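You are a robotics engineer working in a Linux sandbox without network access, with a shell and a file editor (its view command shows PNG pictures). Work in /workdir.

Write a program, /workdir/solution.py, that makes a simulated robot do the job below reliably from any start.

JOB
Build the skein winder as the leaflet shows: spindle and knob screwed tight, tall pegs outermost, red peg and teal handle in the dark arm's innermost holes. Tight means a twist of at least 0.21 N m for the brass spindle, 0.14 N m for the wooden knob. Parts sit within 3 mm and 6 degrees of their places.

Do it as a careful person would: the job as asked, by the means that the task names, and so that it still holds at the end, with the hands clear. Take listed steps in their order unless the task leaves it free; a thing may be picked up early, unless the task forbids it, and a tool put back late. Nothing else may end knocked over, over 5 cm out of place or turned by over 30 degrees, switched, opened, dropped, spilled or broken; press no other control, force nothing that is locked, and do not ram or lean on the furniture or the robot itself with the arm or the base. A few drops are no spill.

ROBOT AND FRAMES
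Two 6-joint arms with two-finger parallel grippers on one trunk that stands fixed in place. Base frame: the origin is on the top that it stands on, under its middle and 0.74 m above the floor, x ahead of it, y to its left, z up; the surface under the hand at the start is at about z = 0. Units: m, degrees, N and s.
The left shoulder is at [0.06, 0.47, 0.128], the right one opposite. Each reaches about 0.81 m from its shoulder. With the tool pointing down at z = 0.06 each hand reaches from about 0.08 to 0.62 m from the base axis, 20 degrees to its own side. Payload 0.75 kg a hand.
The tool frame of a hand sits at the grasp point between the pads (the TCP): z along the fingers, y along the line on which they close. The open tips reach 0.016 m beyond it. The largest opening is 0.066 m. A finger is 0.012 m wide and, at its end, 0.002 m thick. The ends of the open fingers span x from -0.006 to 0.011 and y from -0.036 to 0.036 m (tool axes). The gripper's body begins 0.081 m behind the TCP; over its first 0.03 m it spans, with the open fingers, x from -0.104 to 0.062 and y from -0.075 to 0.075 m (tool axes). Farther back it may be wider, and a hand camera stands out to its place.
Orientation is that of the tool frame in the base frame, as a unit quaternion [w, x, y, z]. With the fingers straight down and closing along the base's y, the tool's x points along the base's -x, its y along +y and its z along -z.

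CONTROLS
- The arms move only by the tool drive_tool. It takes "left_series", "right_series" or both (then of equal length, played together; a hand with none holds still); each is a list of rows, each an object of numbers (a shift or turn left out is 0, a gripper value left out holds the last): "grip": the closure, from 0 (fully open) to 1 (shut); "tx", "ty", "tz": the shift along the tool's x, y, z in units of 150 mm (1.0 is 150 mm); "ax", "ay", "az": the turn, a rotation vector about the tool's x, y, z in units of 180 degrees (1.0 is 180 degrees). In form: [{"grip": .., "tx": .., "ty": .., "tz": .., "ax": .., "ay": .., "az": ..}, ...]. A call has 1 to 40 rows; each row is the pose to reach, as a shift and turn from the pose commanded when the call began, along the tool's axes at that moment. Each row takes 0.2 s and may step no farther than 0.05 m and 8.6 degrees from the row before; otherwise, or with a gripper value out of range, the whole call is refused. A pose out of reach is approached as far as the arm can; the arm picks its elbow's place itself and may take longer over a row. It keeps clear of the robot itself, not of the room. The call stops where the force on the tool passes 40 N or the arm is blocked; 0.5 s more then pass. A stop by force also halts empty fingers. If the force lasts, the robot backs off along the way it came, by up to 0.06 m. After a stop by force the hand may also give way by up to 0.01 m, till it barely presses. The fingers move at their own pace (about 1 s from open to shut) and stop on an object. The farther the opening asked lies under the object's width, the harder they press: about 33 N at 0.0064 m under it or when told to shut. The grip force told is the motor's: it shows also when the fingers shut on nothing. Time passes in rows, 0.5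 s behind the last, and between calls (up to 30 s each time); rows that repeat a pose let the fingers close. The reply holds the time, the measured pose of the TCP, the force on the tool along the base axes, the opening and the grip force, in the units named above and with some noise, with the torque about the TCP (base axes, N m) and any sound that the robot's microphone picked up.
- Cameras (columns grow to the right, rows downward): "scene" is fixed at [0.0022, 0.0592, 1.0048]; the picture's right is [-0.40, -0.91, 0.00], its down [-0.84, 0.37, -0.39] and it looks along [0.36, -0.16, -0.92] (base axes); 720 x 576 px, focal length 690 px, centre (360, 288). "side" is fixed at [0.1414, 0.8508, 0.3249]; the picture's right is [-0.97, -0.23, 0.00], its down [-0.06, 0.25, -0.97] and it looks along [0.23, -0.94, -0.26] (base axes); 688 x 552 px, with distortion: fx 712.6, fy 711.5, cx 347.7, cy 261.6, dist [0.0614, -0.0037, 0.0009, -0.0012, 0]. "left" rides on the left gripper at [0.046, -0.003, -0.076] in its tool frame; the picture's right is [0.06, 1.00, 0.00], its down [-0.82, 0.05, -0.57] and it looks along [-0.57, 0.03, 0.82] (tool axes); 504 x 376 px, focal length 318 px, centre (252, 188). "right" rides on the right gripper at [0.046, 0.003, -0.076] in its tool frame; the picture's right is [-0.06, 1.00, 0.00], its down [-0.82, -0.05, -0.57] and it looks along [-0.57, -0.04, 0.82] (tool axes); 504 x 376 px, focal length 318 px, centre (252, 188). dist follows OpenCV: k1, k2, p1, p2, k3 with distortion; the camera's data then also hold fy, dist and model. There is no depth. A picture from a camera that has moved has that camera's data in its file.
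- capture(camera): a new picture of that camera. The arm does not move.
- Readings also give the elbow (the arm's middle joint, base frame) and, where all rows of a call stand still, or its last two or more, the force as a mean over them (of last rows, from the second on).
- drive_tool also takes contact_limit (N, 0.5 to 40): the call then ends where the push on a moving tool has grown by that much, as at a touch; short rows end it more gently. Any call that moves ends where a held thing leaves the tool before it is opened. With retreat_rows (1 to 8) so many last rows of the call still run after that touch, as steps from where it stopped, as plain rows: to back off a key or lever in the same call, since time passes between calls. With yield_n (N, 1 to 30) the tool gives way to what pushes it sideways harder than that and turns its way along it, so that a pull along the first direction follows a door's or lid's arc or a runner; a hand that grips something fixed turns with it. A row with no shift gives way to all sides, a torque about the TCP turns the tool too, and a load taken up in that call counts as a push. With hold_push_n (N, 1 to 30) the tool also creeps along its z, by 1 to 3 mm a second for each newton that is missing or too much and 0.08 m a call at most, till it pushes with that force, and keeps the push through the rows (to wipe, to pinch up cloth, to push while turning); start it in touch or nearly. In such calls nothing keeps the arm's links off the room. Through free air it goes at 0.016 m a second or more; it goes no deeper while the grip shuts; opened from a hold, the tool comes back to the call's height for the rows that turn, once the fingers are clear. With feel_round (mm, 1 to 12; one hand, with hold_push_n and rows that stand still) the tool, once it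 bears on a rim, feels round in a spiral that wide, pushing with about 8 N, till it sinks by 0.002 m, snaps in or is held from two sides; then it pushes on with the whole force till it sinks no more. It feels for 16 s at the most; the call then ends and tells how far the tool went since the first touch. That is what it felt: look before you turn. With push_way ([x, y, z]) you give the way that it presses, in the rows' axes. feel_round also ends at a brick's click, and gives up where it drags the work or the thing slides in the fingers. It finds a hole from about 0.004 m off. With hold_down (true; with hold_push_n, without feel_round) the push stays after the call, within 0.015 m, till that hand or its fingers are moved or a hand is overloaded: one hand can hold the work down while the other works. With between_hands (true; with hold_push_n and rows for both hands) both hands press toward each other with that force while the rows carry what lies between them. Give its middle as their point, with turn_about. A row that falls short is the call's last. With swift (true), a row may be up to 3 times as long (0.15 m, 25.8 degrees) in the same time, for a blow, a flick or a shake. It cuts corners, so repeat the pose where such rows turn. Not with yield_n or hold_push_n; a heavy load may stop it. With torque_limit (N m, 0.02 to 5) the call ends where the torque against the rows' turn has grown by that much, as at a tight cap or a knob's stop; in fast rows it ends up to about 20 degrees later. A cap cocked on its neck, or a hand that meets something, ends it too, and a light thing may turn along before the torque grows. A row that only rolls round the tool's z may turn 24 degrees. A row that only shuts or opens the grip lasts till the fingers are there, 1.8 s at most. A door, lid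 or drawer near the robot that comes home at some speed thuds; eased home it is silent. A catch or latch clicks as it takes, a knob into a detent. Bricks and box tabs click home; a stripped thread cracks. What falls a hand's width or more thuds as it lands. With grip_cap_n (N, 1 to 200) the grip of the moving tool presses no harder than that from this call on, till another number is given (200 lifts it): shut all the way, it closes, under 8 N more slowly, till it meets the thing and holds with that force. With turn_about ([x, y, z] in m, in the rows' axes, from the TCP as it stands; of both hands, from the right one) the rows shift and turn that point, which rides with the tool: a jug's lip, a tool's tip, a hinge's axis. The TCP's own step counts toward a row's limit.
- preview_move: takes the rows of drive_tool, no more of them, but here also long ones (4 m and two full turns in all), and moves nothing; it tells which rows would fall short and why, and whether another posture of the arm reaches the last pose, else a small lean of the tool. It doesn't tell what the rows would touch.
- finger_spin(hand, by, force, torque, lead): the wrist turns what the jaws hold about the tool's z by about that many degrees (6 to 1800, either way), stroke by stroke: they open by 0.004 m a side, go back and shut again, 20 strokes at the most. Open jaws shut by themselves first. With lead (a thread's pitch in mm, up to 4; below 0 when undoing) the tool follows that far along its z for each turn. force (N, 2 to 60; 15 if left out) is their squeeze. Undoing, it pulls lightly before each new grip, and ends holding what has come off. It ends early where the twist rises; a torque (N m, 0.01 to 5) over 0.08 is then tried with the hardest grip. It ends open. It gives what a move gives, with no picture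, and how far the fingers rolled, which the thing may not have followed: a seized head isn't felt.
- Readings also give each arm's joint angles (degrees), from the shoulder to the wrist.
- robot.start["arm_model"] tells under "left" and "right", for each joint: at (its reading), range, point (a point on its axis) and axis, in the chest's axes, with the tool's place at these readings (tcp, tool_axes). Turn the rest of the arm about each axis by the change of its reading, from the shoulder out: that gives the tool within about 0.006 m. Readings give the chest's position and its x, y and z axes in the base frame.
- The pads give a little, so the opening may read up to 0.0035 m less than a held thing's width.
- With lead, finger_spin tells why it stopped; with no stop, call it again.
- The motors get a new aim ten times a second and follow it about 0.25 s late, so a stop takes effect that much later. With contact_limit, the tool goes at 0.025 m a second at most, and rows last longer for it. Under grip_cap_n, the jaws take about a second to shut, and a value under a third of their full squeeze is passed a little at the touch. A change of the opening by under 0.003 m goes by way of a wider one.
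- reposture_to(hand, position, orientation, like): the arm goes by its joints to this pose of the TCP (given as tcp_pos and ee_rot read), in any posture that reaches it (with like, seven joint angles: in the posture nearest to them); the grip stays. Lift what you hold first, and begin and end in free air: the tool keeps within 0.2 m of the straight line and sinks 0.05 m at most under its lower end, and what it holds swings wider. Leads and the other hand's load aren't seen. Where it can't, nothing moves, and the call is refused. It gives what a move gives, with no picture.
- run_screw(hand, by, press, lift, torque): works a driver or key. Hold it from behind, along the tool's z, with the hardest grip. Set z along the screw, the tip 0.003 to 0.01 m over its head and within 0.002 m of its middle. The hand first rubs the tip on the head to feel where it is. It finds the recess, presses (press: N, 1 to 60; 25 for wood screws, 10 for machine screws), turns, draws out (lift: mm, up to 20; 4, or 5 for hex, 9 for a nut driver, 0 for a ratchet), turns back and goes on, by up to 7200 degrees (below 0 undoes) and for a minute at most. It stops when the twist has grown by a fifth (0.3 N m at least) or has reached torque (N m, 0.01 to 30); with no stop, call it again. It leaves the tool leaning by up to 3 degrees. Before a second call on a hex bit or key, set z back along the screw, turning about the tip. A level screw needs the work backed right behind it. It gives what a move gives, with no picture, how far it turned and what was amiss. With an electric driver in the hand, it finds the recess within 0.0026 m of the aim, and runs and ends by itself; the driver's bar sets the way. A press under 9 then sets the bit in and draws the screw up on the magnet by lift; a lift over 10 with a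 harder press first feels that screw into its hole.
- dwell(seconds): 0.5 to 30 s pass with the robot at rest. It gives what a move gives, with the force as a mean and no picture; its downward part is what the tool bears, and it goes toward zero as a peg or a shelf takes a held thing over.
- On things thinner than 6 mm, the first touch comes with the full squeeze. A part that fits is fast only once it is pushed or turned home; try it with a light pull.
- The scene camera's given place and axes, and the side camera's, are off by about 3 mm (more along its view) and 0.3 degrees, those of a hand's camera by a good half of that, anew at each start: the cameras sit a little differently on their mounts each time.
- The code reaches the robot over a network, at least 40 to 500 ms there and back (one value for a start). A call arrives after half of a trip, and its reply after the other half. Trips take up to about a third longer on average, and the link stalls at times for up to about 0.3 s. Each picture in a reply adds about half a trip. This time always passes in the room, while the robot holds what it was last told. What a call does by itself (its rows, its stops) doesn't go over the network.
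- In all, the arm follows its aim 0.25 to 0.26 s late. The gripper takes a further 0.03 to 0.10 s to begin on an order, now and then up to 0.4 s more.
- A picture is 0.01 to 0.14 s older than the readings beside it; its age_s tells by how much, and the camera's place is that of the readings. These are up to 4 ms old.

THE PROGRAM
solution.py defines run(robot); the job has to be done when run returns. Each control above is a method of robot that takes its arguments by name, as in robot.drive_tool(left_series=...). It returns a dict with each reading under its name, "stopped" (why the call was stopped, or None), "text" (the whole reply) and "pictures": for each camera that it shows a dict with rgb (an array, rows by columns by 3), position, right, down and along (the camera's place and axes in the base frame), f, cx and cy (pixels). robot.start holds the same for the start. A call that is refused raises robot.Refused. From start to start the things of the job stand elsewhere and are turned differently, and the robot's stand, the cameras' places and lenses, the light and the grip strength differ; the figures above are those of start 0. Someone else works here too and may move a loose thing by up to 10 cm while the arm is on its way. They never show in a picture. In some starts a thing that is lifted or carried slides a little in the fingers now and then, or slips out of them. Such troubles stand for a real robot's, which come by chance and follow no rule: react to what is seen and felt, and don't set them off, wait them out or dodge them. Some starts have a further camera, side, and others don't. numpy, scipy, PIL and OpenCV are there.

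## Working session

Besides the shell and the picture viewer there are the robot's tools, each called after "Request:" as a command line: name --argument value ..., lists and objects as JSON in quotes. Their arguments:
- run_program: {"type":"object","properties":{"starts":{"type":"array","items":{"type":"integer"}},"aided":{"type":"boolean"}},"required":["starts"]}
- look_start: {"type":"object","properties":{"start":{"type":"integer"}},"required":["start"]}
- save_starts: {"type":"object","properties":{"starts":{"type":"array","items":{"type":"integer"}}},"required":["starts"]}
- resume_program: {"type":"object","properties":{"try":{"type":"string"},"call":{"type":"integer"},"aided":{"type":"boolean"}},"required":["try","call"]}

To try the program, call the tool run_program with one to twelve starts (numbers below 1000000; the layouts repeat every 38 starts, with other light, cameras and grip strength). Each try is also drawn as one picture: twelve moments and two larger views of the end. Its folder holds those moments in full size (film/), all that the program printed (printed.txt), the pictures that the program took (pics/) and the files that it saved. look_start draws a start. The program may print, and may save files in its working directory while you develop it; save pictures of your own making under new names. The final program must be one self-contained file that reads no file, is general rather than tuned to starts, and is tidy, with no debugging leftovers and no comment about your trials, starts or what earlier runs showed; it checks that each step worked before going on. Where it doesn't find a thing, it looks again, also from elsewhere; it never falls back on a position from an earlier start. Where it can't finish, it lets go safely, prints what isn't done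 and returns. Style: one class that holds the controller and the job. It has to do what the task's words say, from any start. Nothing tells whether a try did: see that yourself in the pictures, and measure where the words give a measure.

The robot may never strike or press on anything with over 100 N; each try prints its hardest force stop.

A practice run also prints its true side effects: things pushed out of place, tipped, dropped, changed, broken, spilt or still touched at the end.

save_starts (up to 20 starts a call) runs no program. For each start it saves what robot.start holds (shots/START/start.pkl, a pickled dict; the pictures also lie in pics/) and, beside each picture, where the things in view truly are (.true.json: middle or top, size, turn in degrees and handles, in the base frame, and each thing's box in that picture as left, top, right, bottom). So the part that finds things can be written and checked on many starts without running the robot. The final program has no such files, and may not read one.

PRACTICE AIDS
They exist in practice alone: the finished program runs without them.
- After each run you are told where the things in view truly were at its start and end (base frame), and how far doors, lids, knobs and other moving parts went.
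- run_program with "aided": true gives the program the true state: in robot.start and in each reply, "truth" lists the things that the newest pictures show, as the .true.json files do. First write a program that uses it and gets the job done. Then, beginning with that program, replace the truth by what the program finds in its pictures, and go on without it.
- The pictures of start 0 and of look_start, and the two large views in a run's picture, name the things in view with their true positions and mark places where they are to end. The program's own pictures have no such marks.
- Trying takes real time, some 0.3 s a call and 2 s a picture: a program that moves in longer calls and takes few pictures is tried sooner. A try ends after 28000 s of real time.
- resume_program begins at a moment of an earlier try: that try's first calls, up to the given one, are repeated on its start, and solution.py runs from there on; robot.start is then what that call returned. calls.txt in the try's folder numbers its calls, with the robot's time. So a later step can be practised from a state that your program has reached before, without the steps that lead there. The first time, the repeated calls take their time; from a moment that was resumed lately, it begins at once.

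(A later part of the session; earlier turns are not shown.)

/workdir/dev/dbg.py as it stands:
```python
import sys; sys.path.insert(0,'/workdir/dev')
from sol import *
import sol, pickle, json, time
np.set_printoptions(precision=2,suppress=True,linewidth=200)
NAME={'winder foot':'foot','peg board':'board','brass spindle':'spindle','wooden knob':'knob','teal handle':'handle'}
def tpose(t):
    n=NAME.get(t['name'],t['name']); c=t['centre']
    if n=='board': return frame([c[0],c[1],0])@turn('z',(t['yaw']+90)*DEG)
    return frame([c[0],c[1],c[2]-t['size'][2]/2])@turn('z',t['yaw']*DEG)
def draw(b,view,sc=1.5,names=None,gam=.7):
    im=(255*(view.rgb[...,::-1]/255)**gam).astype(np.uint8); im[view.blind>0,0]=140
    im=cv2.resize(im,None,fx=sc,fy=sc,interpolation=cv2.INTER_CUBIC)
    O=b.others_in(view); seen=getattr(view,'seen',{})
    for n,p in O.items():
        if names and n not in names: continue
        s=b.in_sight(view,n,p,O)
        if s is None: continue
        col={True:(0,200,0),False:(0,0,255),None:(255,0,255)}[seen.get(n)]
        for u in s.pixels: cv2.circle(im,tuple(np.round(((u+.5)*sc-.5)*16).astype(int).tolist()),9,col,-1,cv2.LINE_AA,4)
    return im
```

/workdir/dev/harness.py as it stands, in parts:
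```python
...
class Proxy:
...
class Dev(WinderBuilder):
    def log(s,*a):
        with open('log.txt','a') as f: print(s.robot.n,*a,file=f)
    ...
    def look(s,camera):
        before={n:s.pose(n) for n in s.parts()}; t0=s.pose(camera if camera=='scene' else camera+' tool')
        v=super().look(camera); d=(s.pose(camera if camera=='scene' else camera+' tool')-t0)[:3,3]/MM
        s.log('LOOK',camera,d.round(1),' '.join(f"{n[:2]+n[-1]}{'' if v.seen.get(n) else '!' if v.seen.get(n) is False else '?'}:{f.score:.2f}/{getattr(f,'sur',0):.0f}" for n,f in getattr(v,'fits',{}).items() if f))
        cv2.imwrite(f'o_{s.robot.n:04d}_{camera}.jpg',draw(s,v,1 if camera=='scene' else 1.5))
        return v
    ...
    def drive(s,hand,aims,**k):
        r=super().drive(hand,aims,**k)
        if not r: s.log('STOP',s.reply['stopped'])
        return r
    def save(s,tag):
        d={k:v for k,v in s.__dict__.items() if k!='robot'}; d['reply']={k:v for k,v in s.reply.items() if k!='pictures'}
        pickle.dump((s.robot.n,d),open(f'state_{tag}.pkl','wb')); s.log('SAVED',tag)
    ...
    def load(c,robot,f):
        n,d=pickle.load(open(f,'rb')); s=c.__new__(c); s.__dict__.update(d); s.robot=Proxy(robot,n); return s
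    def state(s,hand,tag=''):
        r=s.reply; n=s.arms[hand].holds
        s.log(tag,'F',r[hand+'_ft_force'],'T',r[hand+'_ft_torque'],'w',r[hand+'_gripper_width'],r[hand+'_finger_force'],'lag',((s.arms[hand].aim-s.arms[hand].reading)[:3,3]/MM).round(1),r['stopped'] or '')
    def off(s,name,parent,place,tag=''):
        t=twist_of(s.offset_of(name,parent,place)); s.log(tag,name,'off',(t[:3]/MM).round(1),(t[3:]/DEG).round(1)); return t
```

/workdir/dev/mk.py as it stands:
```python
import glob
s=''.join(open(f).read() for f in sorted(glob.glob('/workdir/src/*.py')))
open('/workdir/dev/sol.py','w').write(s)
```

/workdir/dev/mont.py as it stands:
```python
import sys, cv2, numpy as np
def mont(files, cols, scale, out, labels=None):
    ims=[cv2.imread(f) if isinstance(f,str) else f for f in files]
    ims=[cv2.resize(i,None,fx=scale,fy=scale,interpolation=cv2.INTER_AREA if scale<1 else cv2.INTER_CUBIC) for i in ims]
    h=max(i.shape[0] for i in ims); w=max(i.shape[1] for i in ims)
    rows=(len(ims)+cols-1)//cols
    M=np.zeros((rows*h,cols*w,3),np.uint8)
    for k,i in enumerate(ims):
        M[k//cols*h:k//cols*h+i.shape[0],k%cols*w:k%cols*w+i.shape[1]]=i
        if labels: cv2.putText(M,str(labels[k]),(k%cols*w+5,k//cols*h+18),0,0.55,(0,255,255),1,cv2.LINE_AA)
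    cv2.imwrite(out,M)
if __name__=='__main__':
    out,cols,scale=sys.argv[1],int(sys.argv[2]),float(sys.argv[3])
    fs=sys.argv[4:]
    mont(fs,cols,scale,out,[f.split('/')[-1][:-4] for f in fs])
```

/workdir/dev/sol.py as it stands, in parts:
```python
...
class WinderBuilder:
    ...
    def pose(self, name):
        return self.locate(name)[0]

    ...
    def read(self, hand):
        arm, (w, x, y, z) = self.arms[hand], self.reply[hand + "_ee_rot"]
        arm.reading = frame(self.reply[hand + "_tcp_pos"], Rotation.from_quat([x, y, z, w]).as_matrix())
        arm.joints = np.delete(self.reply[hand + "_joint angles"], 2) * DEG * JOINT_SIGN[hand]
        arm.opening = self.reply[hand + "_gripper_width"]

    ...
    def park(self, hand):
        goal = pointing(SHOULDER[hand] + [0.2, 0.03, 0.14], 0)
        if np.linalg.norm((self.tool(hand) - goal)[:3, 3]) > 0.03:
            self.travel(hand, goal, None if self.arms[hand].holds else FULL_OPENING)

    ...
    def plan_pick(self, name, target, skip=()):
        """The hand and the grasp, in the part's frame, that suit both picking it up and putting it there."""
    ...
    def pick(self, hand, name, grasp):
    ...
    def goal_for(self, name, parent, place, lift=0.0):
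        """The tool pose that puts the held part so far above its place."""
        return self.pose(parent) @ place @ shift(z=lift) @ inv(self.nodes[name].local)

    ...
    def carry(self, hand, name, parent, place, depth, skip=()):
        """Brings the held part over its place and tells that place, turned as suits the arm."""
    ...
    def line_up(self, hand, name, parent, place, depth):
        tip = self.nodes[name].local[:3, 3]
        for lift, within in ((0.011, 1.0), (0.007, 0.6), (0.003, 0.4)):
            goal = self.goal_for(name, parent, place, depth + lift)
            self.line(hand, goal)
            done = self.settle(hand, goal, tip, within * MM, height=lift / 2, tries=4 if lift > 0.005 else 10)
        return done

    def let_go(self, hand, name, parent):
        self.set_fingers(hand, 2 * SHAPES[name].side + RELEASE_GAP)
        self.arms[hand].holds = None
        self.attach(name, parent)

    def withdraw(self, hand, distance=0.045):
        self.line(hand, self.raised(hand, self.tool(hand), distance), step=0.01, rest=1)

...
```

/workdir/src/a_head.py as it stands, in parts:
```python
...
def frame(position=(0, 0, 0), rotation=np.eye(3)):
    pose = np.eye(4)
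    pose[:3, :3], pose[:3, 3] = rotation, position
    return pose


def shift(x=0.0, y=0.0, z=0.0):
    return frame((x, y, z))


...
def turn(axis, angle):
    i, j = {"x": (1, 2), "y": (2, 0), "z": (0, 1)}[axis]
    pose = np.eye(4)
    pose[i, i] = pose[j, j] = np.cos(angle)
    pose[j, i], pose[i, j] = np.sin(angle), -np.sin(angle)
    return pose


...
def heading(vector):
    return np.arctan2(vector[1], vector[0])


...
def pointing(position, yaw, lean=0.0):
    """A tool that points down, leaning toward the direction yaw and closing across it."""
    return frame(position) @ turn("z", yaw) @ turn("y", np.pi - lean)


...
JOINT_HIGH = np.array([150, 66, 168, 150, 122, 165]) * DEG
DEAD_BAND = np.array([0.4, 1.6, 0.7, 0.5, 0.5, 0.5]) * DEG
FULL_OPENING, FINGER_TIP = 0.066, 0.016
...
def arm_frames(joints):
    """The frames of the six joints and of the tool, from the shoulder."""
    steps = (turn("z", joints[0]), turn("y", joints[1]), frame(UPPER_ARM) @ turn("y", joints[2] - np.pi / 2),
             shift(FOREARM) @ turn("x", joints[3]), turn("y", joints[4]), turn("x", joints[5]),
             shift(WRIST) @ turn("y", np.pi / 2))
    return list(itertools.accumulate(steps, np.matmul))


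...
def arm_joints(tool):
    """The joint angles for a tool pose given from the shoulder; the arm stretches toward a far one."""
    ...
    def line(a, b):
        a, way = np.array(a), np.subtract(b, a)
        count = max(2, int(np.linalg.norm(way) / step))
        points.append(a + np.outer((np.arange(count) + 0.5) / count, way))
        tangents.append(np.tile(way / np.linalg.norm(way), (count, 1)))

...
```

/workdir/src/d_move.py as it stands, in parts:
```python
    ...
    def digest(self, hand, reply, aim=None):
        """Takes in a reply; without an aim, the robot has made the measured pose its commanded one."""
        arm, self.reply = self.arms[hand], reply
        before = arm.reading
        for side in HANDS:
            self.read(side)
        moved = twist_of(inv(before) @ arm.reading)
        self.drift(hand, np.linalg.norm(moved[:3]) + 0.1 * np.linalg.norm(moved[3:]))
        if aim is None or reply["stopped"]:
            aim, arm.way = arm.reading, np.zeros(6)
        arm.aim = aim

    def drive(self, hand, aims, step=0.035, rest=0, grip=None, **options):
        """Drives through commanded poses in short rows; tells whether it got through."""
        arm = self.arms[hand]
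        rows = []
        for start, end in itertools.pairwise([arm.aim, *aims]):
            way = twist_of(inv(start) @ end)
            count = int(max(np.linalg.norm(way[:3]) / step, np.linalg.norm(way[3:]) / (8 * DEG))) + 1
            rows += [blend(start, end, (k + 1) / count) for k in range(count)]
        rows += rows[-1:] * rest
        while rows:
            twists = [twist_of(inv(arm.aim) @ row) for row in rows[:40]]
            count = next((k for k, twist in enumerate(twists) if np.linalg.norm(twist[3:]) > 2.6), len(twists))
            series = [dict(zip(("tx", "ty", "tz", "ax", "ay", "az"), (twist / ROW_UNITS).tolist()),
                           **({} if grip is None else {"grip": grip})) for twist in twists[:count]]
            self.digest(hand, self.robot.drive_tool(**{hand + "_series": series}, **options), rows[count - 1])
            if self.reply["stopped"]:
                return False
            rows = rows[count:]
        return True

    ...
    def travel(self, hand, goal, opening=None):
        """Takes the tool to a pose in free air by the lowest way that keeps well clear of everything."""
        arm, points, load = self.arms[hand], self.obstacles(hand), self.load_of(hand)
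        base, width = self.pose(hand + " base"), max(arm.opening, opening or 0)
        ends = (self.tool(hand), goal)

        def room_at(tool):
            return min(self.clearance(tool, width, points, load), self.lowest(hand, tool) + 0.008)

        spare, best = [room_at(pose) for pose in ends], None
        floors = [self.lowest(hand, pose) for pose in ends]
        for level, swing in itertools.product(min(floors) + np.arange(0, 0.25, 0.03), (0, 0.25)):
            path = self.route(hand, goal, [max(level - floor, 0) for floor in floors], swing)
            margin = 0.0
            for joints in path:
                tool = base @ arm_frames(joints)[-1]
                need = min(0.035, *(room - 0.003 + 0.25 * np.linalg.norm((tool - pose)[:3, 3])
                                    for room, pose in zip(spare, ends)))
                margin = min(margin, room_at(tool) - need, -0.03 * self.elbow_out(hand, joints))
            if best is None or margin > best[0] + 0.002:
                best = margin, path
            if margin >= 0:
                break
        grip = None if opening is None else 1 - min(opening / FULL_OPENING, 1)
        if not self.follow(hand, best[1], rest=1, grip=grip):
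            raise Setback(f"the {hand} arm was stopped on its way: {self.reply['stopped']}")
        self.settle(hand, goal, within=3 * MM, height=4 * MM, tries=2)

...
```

```bash
cd /workdir/runs/010_start4; grep -A16 -E '^106 ' calls.log | cut -c1-300; python3 ../../dev/mont.py ../../dev/v.png 3 0.66 o_0055_left.jpg o_0069_left.jpg o_0071_left.jpg o_0085_left.jpg o_0100_left.jpg o_0109_left.jpg
```

```text
106 drive_tool {'left_series': 1} :: t: 192.8
left_tcp_pos: [0.2015, -0.0012, 0.0198]
left_ee_rot: [-0.001, 0.399, 0.917, 0.003]
left_ft_force: [-0.1, 1.2, 13.4]
left_ft_torque: [0.25, 0.36, 0.03]
left_gripper_width: 0.0355
left_finger_force: 32.6
left_joint angles: [73.4, 34.6, 0.0, 79.4, -0.2, 66.4, 26.4]
left_elbow: [0.1225, 0.2608, 0.3416]
right_tcp_pos: [0.2574, -0.4472, 0.2741]
right_ee_rot: [0.011, 0.009, 0.999, -0.038]
right_ft_force: [-0.2, -0.8, 0.3]
right_ft_torque: [-0.03, 0.01, 0.01]
right_gripper_width: 0.0659
right_finger_force: 0.0
right_joint angles: [11.0, -29.9, 0.0, 109.2, -4.5, 100.3, 11.3]
right_elbow: [-0.0336, -0.4884, 0.4181]
```

View /workdir/dev/v.png

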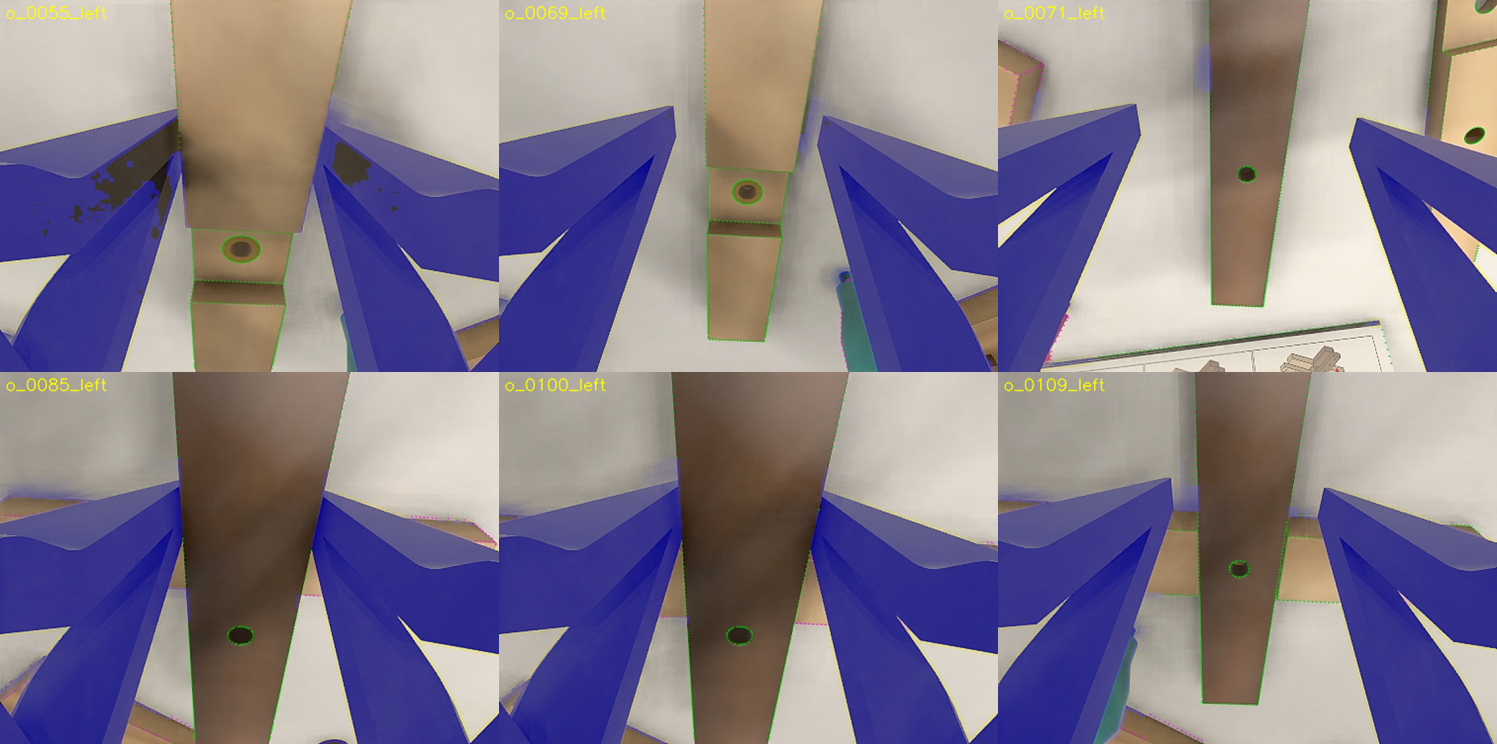

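```bash
cat > /workdir/solution.py <<'E'
import sys; sys.path.insert(0,'/workdir/dev')
from harness import *
def run(robot):
    b=Dev(Proxy(robot)); D={}
    for h in ('right',):
      a=b.arms[h]; S=frame(SHOULDER[h]); T0=pointing((.25,-.03,.13),heading([.19,.44]))
      b.drive(h,[shift(z=.05)@T0,T0]); q0=arm_joints(inv(S)@T0)
      def step(q,tag,decoy=None):
        T=S@arm_frames(q)[-1]
        b.drive(h,[T] if decoy is None else [T@decoy,T])
        D.setdefault(tag,[]).append(np.r_[q-q0,arm_joints(inv(S)@a.reading)-q0])
      for j,amp in ((0,.8),(1,2.2),(2,1.2)):
        for decoy,tag in ((None,'plain'),(turn('z',2*DEG),'decoy')):
          if j and decoy is not None: continue
          for v in np.r_[np.linspace(0,1,13),np.linspace(1,0,13)[1:],np.linspace(0,1,13)[1:]]:
            q=q0.copy(); q[j]+=v*amp*DEG; step(q,(j,tag),decoy)
      for v in np.r_[np.linspace(0,1,13),np.linspace(1,0,13)[1:],np.linspace(0,1,13)[1:]]:
            q=q0.copy(); q[3:]+=v*1.2*DEG; step(q,(3,'wrist'))
    pickle.dump(D,open('d.pkl','wb'))
E
```

```text
(no output)
```

Request:
run_program --starts '[4]' --aided true

```text
start 4: the program ran to its end; ended at 170 s after 186 calls; force stops 0; side effects: none; picture: runs/011_start4/film.png
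truly, at the start (base frame, m): winder foot middle [0.356, 0.017, 0.01], turned 179.0 degrees; cross foot middle [0.373, 0.125, 0.01], turned -21.0 degrees; nylon washer middle [0.227, -0.241, 0.028], turned -95.0 degrees; nylon washer middle [0.221, -0.311, 0.028], turned -95.0 degrees; pale arm middle [0.331, 0.236, 0.008], turned -4.0 degrees; dark arm middle [0.433, 0.331, 0.008], turned 2.0 degrees; tall peg middle [0.441, -0.238, 0.057], turned -95.0 degrees; tall peg middle [0.436, -0.293, 0.057], turned -95.0 degrees; tall peg middle [0.432, -0.348, 0.057], turned -95.0 degrees; tall peg middle [0.377, -0.288, 0.057], turned -95.0 degrees; red peg middle [0.459, -0.055, 0.024], turned 87.0 degrees; teal handle middle [0.22, -0.125, 0.034], turned 71.0 degrees; brass spindle middle [0.229, 0.117, 0.034], turned -81.0 degrees; wooden knob middle [0.441, -0.142, 0.01], turned 117.0 degrees; peg board middle [0.324, -0.284, 0.013], turned -95.0 degrees; skein winder leaflet middle [0.639, -0.033, 0.133], turned -93.0 degrees
truly, at the end (base frame, m): winder foot middle [0.356, 0.017, 0.01], turned 179.0 degrees; cross foot middle [0.373, 0.125, 0.01], turned -21.0 degrees; nylon washer middle [0.227, -0.241, 0.028], turned -95.0 degrees; nylon washer middle [0.221, -0.311, 0.028], turned -95.0 degrees; pale arm middle [0.331, 0.236, 0.008], turned -4.0 degrees; dark arm middle [0.433, 0.331, 0.008], turned 2.0 degrees; tall peg middle [0.441, -0.238, 0.057], turned -95.0 degrees; tall peg middle [0.436, -0.293, 0.057], turned -95.0 degrees; tall peg middle [0.432, -0.348, 0.057], turned -95.0 degrees; tall peg middle [0.377, -0.288, 0.057], turned -95.0 degrees; red peg middle [0.459, -0.055, 0.024], turned 87.0 degrees; teal handle middle [0.22, -0.125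, 0.034], turned 71.0 degrees; brass spindle middle [0.229, 0.117, 0.034], turned -81.0 degrees; wooden knob middle [0.441, -0.142, 0.01], turned 117.0 degrees; peg board middle [0.324, -0.284, 0.013], turned -95.0 degrees; skein winder leaflet middle [0.639, -0.033, 0.133], turned -93.0 degrees
```

```bash
cd /workdir/dev; cat > t7.py <<'E'
import pickle,numpy as np,cv2,sys
from mont import mont
def plot(series,title,w=500,h=300,cols=None):
    im=np.full((h,w,3),255,np.uint8); lo=min(np.min(s) for s in series); hi=max(np.max(s) for s in series)+1e-9
    C=[(0,0,0),(0,0,255),(0,160,0),(255,0,0),(0,160,200),(200,0,200),(150,150,0)]
    st=.5 if hi-lo<5 else 2
    for g in np.arange(np.ceil(lo/st)*st,hi,st): y=int(h-10-(g-lo)/(hi-lo)*(h-30)); cv2.line(im,(0,y),(w,y),(220,220,220)); cv2.putText(im,f'{g:.1f}',(0,y),0,.35,(0,0,0))
    for s,c in zip(series,C):
        p=np.c_[np.linspace(25,w-5,len(s)),h-10-(np.array(s)-lo)/(hi-lo)*(h-30)].astype(np.int32); cv2.polylines(im,[p],False,c,1,cv2.LINE_AA)
        for q in p: cv2.circle(im,tuple(q.tolist()),2,c,-1)
    cv2.putText(im,title,(60,15),0,.5,(0,0,0)); return im
if __name__=='__main__':
  D=pickle.load(open(f'../runs/{sys.argv[1]}/d.pkl','rb')); ims=[]
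  for k,v in D.items():
    v=np.degrees(v); ims.append(plot([v[:,k[0]]]+list(v[:,6:].T),str(k)))
  mont(ims,3,1,'v.png')
E
python3 t7.py 011_start4
```

```text
(no output)
```

View /workdir/dev/v.png

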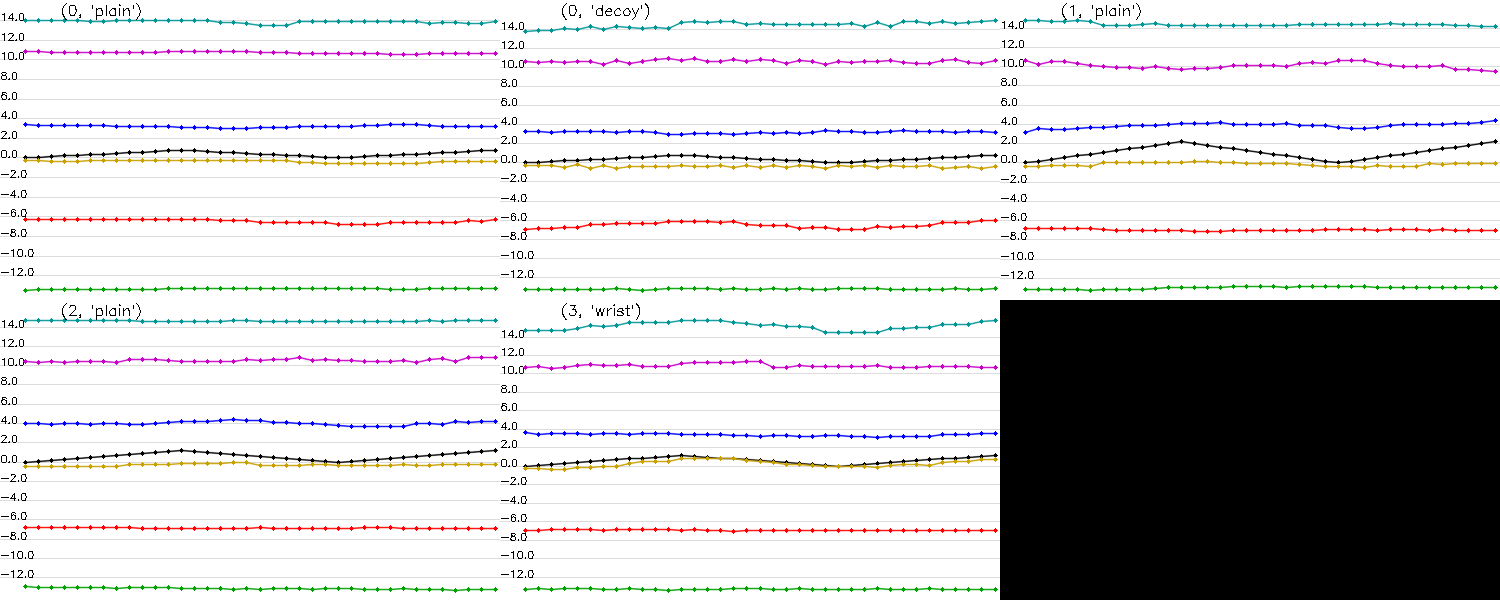

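```bash
cd /workdir/runs/011_start4; grep -A20 -E '^1 ' calls.log | grep -v '^left_\|^right_' | cut -c1-400; cat > /workdir/solution.py <<'E'
import sys; sys.path.insert(0,'/workdir/dev')
from harness import *
def run(robot):
    b=Dev(Proxy(robot)); D={}; b.park('left')
    for h in ('right',):
      a=b.arms[h]; S=frame(SHOULDER[h]); T0=pointing((.25,-.03,.13),heading([.19,.44]))
      b.drive(h,[shift(z=.05)@T0,T0]); q0=arm_joints(inv(S)@T0)
      def step(q,tag,decoy=None):
        T=S@arm_frames(q)[-1]
        b.drive(h,[T] if decoy is None else [T@decoy,T])
        D.setdefault(tag,[]).append(np.r_[q-q0,arm_joints(inv(S)@a.reading)-q0])
      for j,amp in ((0,.8),(1,2.6),(2,1.4)):
        for decoy,tag in ((None,'plain'),(turn('z',2*DEG),'decoy')):
          if j==1 and decoy is not None: continue
          for v in np.r_[np.linspace(0,1,13),np.linspace(1,0,13)[1:],np.linspace(0,1,13)[1:]]:
            q=q0.copy(); q[j]+=v*amp*DEG; step(q,(j,tag),decoy)
      for v in np.r_[np.linspace(0,1,13),np.linspace(1,0,13)[1:],np.linspace(0,1,13)[1:]]:
            q=q0.copy(); q[3:]+=v*1.2*DEG; step(q,(3,'wrist'))
    pickle.dump(D,open('d.pkl','wb'))
E
```

```text
1 drive_tool {'right_series': 11} :: t: 2.1
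right hand out of reach, approached as far as the arm can: row 7 (row 7: the arm would meet the other arm; short by 0.022 m and 5.0 degrees)
right joints allow a turn about the tool's z of: [160.0, 0.0]
chest position: [-0.0, -0.0001, 0.1281]
chest axes: [[1.0, 0.0, 0.0], [0.0, 1.0, 0.0], [0.0, 0.0, 1.0]]
```

Request:
run_program --starts '[4]' --aided true

```text
start 4: the program ran to its end; ended at 217 s after 224 calls; force stops 0; side effects: none; picture: runs/012_start4/film.png
truly, at the start (base frame, m): winder foot middle [0.356, 0.017, 0.01], turned 179.0 degrees; cross foot middle [0.373, 0.125, 0.01], turned -21.0 degrees; nylon washer middle [0.227, -0.241, 0.028], turned -95.0 degrees; nylon washer middle [0.221, -0.311, 0.028], turned -95.0 degrees; pale arm middle [0.331, 0.236, 0.008], turned -4.0 degrees; dark arm middle [0.433, 0.331, 0.008], turned 2.0 degrees; tall peg middle [0.441, -0.238, 0.057], turned -95.0 degrees; tall peg middle [0.436, -0.293, 0.057], turned -95.0 degrees; tall peg middle [0.432, -0.348, 0.057], turned -95.0 degrees; tall peg middle [0.377, -0.288, 0.057], turned -95.0 degrees; red peg middle [0.459, -0.055, 0.024], turned 87.0 degrees; teal handle middle [0.22, -0.125, 0.034], turned 71.0 degrees; brass spindle middle [0.229, 0.117, 0.034], turned -81.0 degrees; wooden knob middle [0.441, -0.142, 0.01], turned 117.0 degrees; peg board middle [0.324, -0.284, 0.013], turned -95.0 degrees; skein winder leaflet middle [0.639, -0.033, 0.133], turned -93.0 degrees
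truly, at the end (base frame, m): winder foot middle [0.356, 0.017, 0.01], turned 179.0 degrees; cross foot middle [0.373, 0.125, 0.01], turned -21.0 degrees; nylon washer middle [0.227, -0.241, 0.028], turned -95.0 degrees; nylon washer middle [0.221, -0.311, 0.028], turned -95.0 degrees; pale arm middle [0.331, 0.236, 0.008], turned -4.0 degrees; dark arm middle [0.433, 0.331, 0.008], turned 2.0 degrees; tall peg middle [0.441, -0.238, 0.057], turned -95.0 degrees; tall peg middle [0.436, -0.293, 0.057], turned -95.0 degrees; tall peg middle [0.432, -0.348, 0.057], turned -95.0 degrees; tall peg middle [0.377, -0.288, 0.057], turned -95.0 degrees; red peg middle [0.459, -0.055, 0.024], turned 87.0 degrees; teal handle middle [0.22, -0.125, 0.034], turned 71.0 degrees; brass spindle middle [0.229, 0.117, 0.034], turned -81.0 degrees; wooden knob middle [0.441, -0.142, 0.01], turned 117.0 degrees; roof frame middle [0.298, 0.477, 0.025], turned -90.0 degrees; yellow bird middle [0.388, 0.503, 0.04], turned -90.0 degrees
```

```bash
cd /workdir/dev; python3 t7.py 012_start4
```

```text
(no output)
```

View /workdir/dev/v.png

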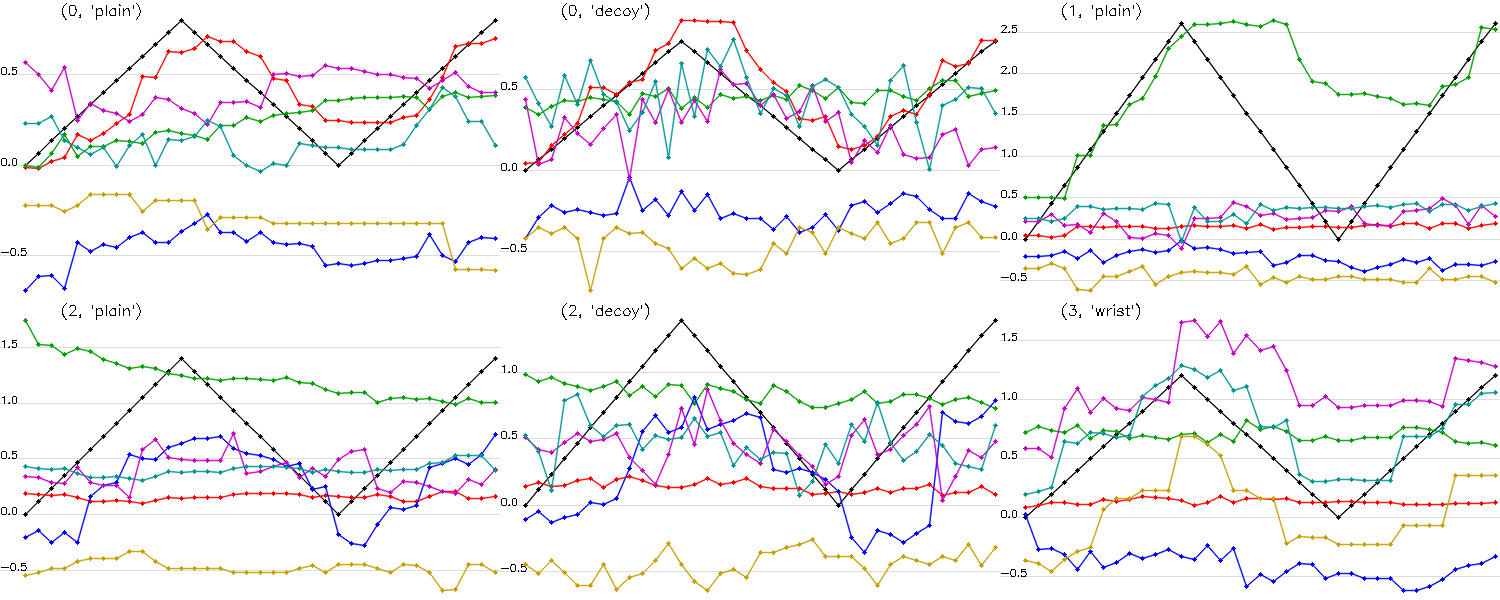

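```bash
cd /workdir/src; python3 - <<'E'
s=open('d_move.py').read()
s=s.replace('''        if aim is None or reply["stopped"]:
            aim, arm.way = arm.reading, np.zeros(6)
        arm.aim = aim
''','''        self.halted = reply["stopped"] or "out of reach" in reply["text"] and "it is out of reach"
        if aim is None or self.halted:
            aim, arm.way = arm.reading, np.zeros(6)
        arm.aim = aim
''')
s=s.replace('''            if self.reply["stopped"]:
                return False''','''            if self.halted:
                return False''')
s=s.replace("{self.reply['stopped']}","{self.halted}")
open('d_move.py','w').write(s)
s=open('a_head.py').read()
s=s.replace('DEAD_BAND = np.array([0.4, 1.6, 0.7, 0.5, 0.5, 0.5])','DEAD_BAND = np.array([0.3, 1.5, 0.7, 0.3, 0.3, 0.3])')
open('a_head.py','w').write(s)
E
cd ../dev; python3 mk.py; cat >> harness.py <<'E'
    def text(s,tag=''):
        s.log(tag,' | '.join(l for l in s.reply['text'].split('\n') if not l.startswith(('left_','right_','chest','t:'))))
    def call(s,hand,fn,**k):
        s.digest(hand,getattr(s.robot,fn)(**k)); s.text(fn); s.state(hand)
E
cat > /workdir/solution.py <<'E'
import sys; sys.path.insert(0,'/workdir/dev')
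from harness import *
def run(robot):
    b=Dev.load(robot,'../010_start4/state_base.pkl'); n='spindle'; par='cross foot'
    place=shift(z=.006)
    hand,g=b.plan_pick(n,b.pose(par)@place,['foot',par]); b.log(hand,g[:3,3],g[:3,2])
    b.pick(hand,n,g); b.state(hand,'picked'); b.look(hand)
    place=b.carry(hand,n,par,place,.014,['foot',par]); b.look(hand); b.place=place; b.hand=hand
    b.line_up(hand,n,par,place,.014); b.look(hand); b.off(n,par,place); b.save('sp')
    for z in (.011,.007,.002,-.002):
        b.line(hand,b.goal_for(n,par,place,z),gain=.8); b.state(hand); b.off(n,par,place)
    b.save('sp2')
    b.call(hand,'finger_spin',hand=hand,by=360,lead=1.25,torque=.3); b.off(n,par,place); b.look(hand)
    b.call(hand,'finger_spin',hand=hand,by=1500,lead=1.25,torque=.3); b.off(n,par,place)
    b.let_go(hand,n,par); b.withdraw(hand); b.look(hand); b.off(n,par,place); b.look('scene')
E
```

```text
(no output)
```

Request:
resume_program --try "010_start4" --call 109 --aided true

```text
start 4: the program crashed; ended at 237 s after 38 calls; force stops 1, the hardest at 40 N; side effects: winder cross is still touched; winder spindle is still touched; picture: runs/013_start4/film.png
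truly, at the start (base frame, m): winder foot middle [0.356, 0.017, 0.01], turned 179.0 degrees; cross foot middle [0.373, 0.125, 0.01], turned -21.0 degrees; nylon washer middle [0.227, -0.241, 0.028], turned -95.0 degrees; nylon washer middle [0.221, -0.311, 0.028], turned -95.0 degrees; pale arm middle [0.331, 0.236, 0.008], turned -4.0 degrees; dark arm middle [0.433, 0.331, 0.008], turned 2.0 degrees; tall peg middle [0.441, -0.238, 0.057], turned -95.0 degrees; tall peg middle [0.436, -0.293, 0.057], turned -95.0 degrees; tall peg middle [0.432, -0.348, 0.057], turned -95.0 degrees; tall peg middle [0.377, -0.288, 0.057], turned -95.0 degrees; red peg middle [0.459, -0.055, 0.024], turned 87.0 degrees; teal handle middle [0.22, -0.125, 0.034], turned 71.0 degrees; brass spindle middle [0.229, 0.117, 0.034], turned -81.0 degrees; wooden knob middle [0.441, -0.142, 0.01], turned 117.0 degrees; peg board middle [0.324, -0.284, 0.013], turned -95.0 degrees; skein winder leaflet middle [0.639, -0.033, 0.133], turned -93.0 degrees
truly, at the end (base frame, m): winder foot middle [0.224, -0.033, 0.01], turned 42.0 degrees; cross foot middle [0.223, -0.034, 0.015], turned -48.0 degrees; nylon washer middle [0.227, -0.241, 0.028], turned -95.0 degrees; nylon washer middle [0.221, -0.311, 0.028], turned -95.0 degrees; pale arm middle [0.331, 0.236, 0.008], turned -4.0 degrees; dark arm middle [0.433, 0.331, 0.008], turned 2.0 degrees; tall peg middle [0.441, -0.238, 0.057], turned -95.0 degrees; tall peg middle [0.436, -0.293, 0.057], turned -95.0 degrees; tall peg middle [0.432, -0.348, 0.057], turned -95.0 degrees; tall peg middle [0.377, -0.288, 0.057], turned -95.0 degrees; red peg middle [0.459, -0.055, 0.024], turned 87.0 degrees; teal handle middle [0.22, -0.125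, 0.034], turned 71.0 degrees; brass spindle middle [0.229, -0.037, 0.057], turned -90.0 degrees; wooden knob middle [0.441, -0.142, 0.01], turned 117.0 degrees; peg board middle [0.324, -0.284, 0.013], turned -95.0 degrees; skein winder leaflet middle [0.639, -0.033, 0.133], turned -93.0 degrees
Traceback (most recent call last):
  File "solution.py", line 13, in run
    b.call(hand,'finger_spin',hand=hand,by=360,lead=1.25,torque=.3); b.off(n,par,place); b.look(hand)
    ~~~~~~^^^^^^^^^^^^^^^^^^^^^^^^^^^^^^^^^^^^^^^^^^^^^^^^^^^^^^^^^
TypeError: Dev.call() got multiple values for argument 'hand'
```

```bash
cd /workdir/runs/013*; cut -c1-400 log.txt
```

```text
109 left [-0.    0.    0.03] [ 0. -0. -1.]
112 LOOK left [0.3 0.1 0.4] crt!:0.10/8 spe:0.53/3 fot:0.77/2 reg:0.88/3
114  settle l 0 True [ 0.1 -1.2  0.6] [ 0.   0.3 -0.2]
115  settle l 0 True [0.3 0.7 0.4] [ 0.1 -0.3  0.5]
116  settle l 0 True [ 0.2 -0.  -0.8] [ 0.   0.3 -0. ]
118 picked F [0.1, -1.5, -5.9] T [-0.23, -0.04, 0.01] w 0.0267 32.7 lag [ 1.5 -3.1  7.4] 
119 LOOK left [0.3 0.1 0.6] spe:0.44/7 fot:0.81/3 crt?:0.01/0
121 LOOK left [0.5 0.2 0.1] fot:0.64/21 spe:0.57/4 crt?:0.15/19 bod?:0.92/5
126  settle l 4 True [-0.1  0.9 -1.5] [ 0.1 -0.  -0.1]
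131  settle l 4 False [ 1.  -0.7  1.9] [ 0.  -0.3 -0.4]
142  settle l 10 False [-0.5 -0.3 -0.9] [ 0.1 -0.  -0. ]
143 LOOK left [0.5 0.1 0.1] fot:0.71/29 spe!:0.24/200 crt?:0.18/23 bod?:0.66/4
143  spindle off [ 1.8  0.1 16.2] [-0.1 -0.  -0. ]
143 SAVED sp
144 STOP stopped in row 1 (left hand): the force on the tool passed its limit at 40 N (the readings are from after the stop); the commanded pose is now the measured one
144  F [0.9, -0.7, 5.0] T [0.1, 0.03, -0.03] w 0.0257 33.3 lag [0. 0. 0.] stopped in row 1 (left hand): the force on the tool passed its limit at 40 N (the readings are from after the stop); the commanded pose is now the measured one
144  spindle off [-1.6  2.6  5.8] [ 0.8  0.7 -0.2]
145  F [3.6, -10.1, 0.1] T [0.18, 0.14, 0.03] w 0.0257 33.2 lag [-1.  -1.2  4.9] 
145  spindle off [-0.   1.8  6. ] [0.5 0.2 0.3]
146  F [0.8, -1.6, 11.1] T [0.23, 0.11, -0.01] w 0.0257 32.5 lag [-2.  -0.3 -9.3] 
146  spindle off [0.3 1.2 5.9] [-0.  -0.1  0.2]
147  F [-2.4, 8.2, 14.1] T [0.18, 0.28, -0.07] w 0.025 31.5 lag [ -3.3  -0.8 -15.3] 
147  spindle off [0.6 0.5 5.6] [-0.2 -0.1  0.1]
147 SAVED sp2
```

```bash
cd /workdir/runs/013_start4; ls . pics | tr '\n' ' '; python3 ../../dev/mont.py ../../dev/v.png 2 0.9 o_0112_left.jpg o_0119_left.jpg o_0121_left.jpg o_0143_left.jpg; head -12 calls.txt; grep -A18 '^144 ' calls.log | grep -v '^right\|^chest' | cut -c1-250
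```

```text
.: calls.log calls.txt film film.png log.txt o_0112_left.jpg o_0119_left.jpg o_0121_left.jpg o_0143_left.jpg pics printed.txt solution.py state_sp.pkl state_sp2.pkl  pics: 132_left.json 132_left.png 136_left.json 136_left.png 143_left.json 143_left.png 146_left.json 146_left.png 169_left.json 169_left.png 1 6.7 s drive_tool
2 10.1 s drive_tool
3 10.3 s capture
4 26.7 s drive_tool
5 27.4 s drive_tool
6 27.6 s capture
7 33.0 s drive_tool
8 33.8 s drive_tool
9 34.0 s capture
10 39.1 s drive_tool
11 39.2 s capture
12 45.0 s drive_tool
144 drive_tool {'left_series': 1} :: t: 234.2
left_tcp_pos: [0.2272, -0.0299, 0.0434]
left_ee_rot: [-0.024, 0.517, 0.856, 0.011]
left_ft_force: [0.9, -0.7, 5.0]
left_ft_torque: [0.1, 0.03, -0.03]
left_gripper_width: 0.0257
left_finger_force: 33.3
left_joint angles: [71.2, 42.1, 0.0, 61.0, 0.8, 79.9, 8.7]
left_elbow: [0.1405, 0.2384, 0.3115]
left joints allow a turn about the tool's z of: [180.0, -160.0]
```

View /workdir/dev/v.png

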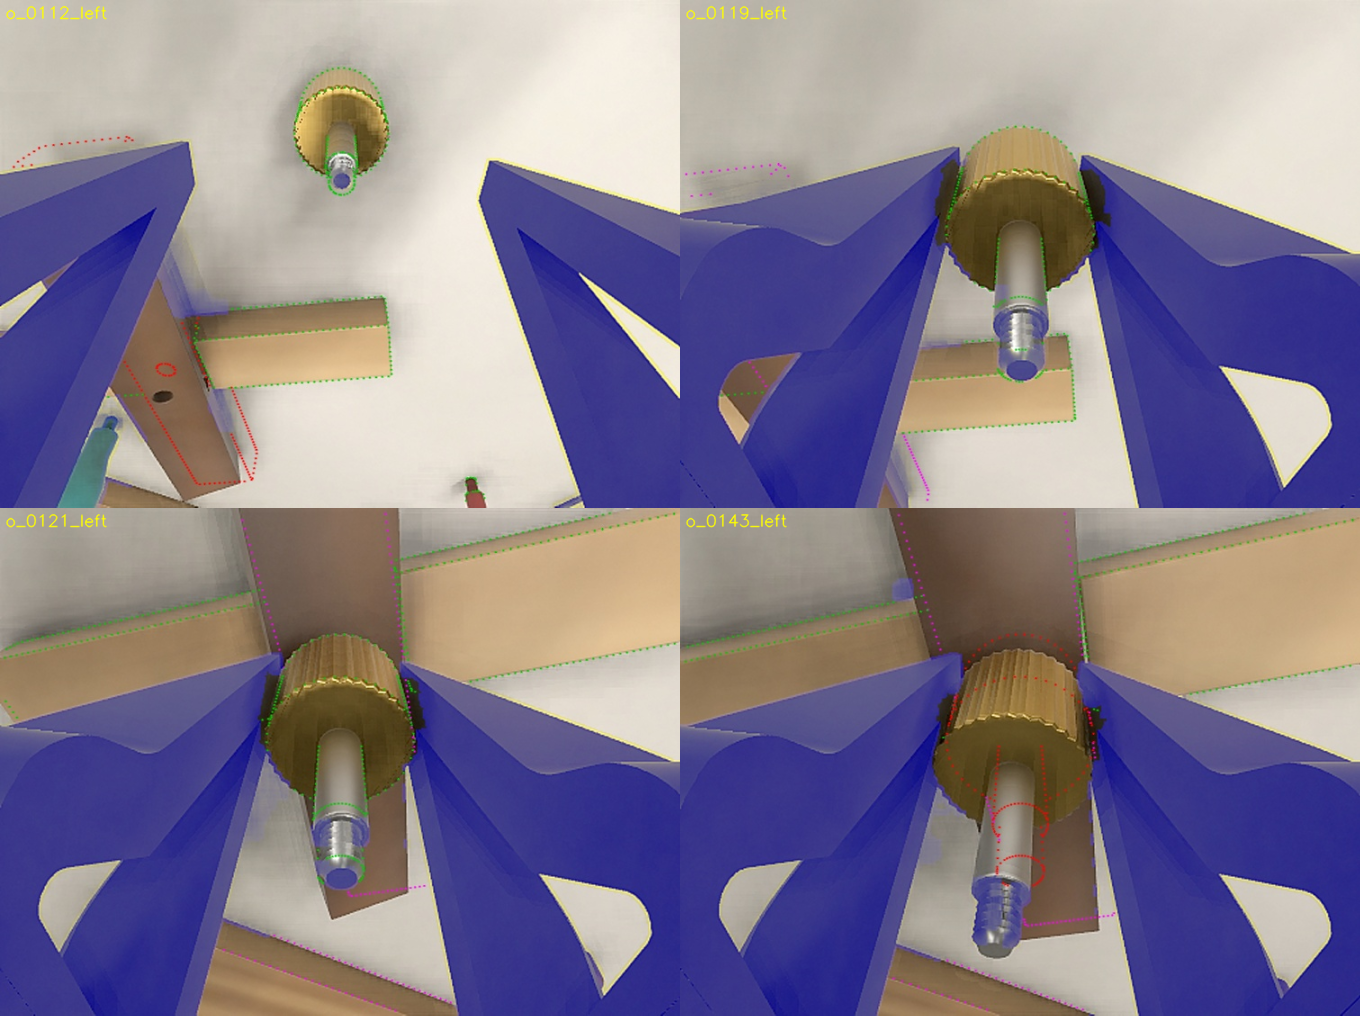

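View /workdir/runs/013_start4/film.png

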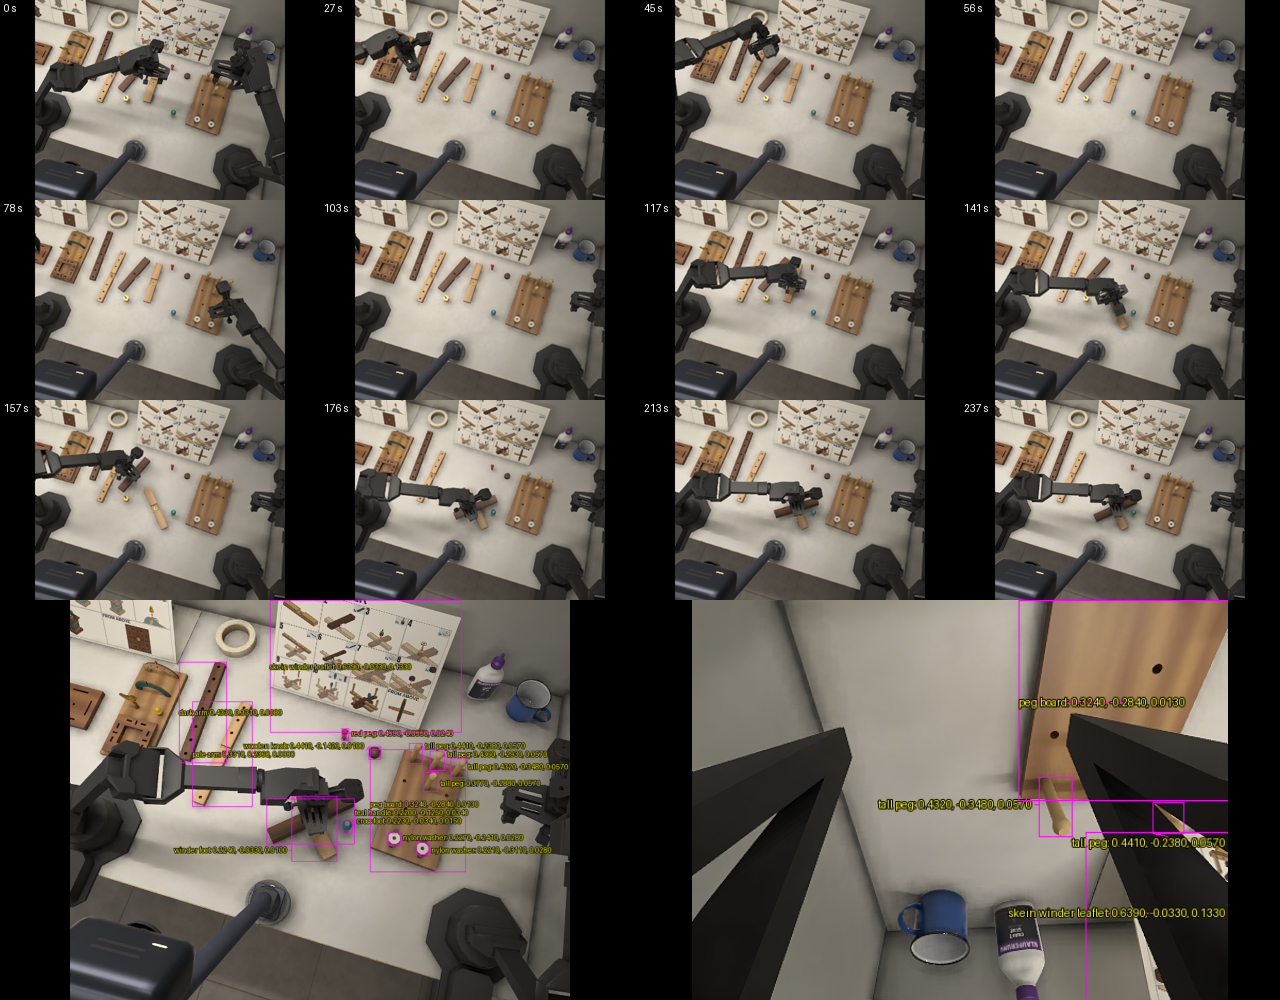

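```bash
cd /workdir/runs; sed -n '100,113p' 013_start4/calls.txt | tr '\n' ';'; echo; sed -n '100,113p' 010_start4/calls.txt | tr '\n' ';'; ls 010_start4/pics | tail -4; python3 ../dev/mont.py ../dev/v.png 3 0.9 010_start4/pics/$(ls 010_start4/pics | grep png | tail -1) 013_start4/pics/132_left.png 013_start4/pics/136_left.png
```

```text
100 184.9 s capture;101 186.2 s drive_tool;102 187.0 s drive_tool;103 187.8 s drive_tool;104 188.7 s drive_tool;105 189.6 s drive_tool;106 190.4 s drive_tool;107 191.7 s drive_tool;108 193.6 s drive_tool;109 193.7 s capture;110 198.3 s drive_tool;111 199.2 s drive_tool;112 199.3 s capture;113 201.5 s drive_tool;
100 187.3 s capture;101 188.5 s drive_tool;102 189.4 s drive_tool;103 190.2 s drive_tool;104 191.1 s drive_tool;105 191.9 s drive_tool;106 192.8 s drive_tool;107 194.9 s drive_tool;108 196.8 s drive_tool;109 196.9 s capture;121_left.json
121_left.png
131_left.json
131_left.png
```

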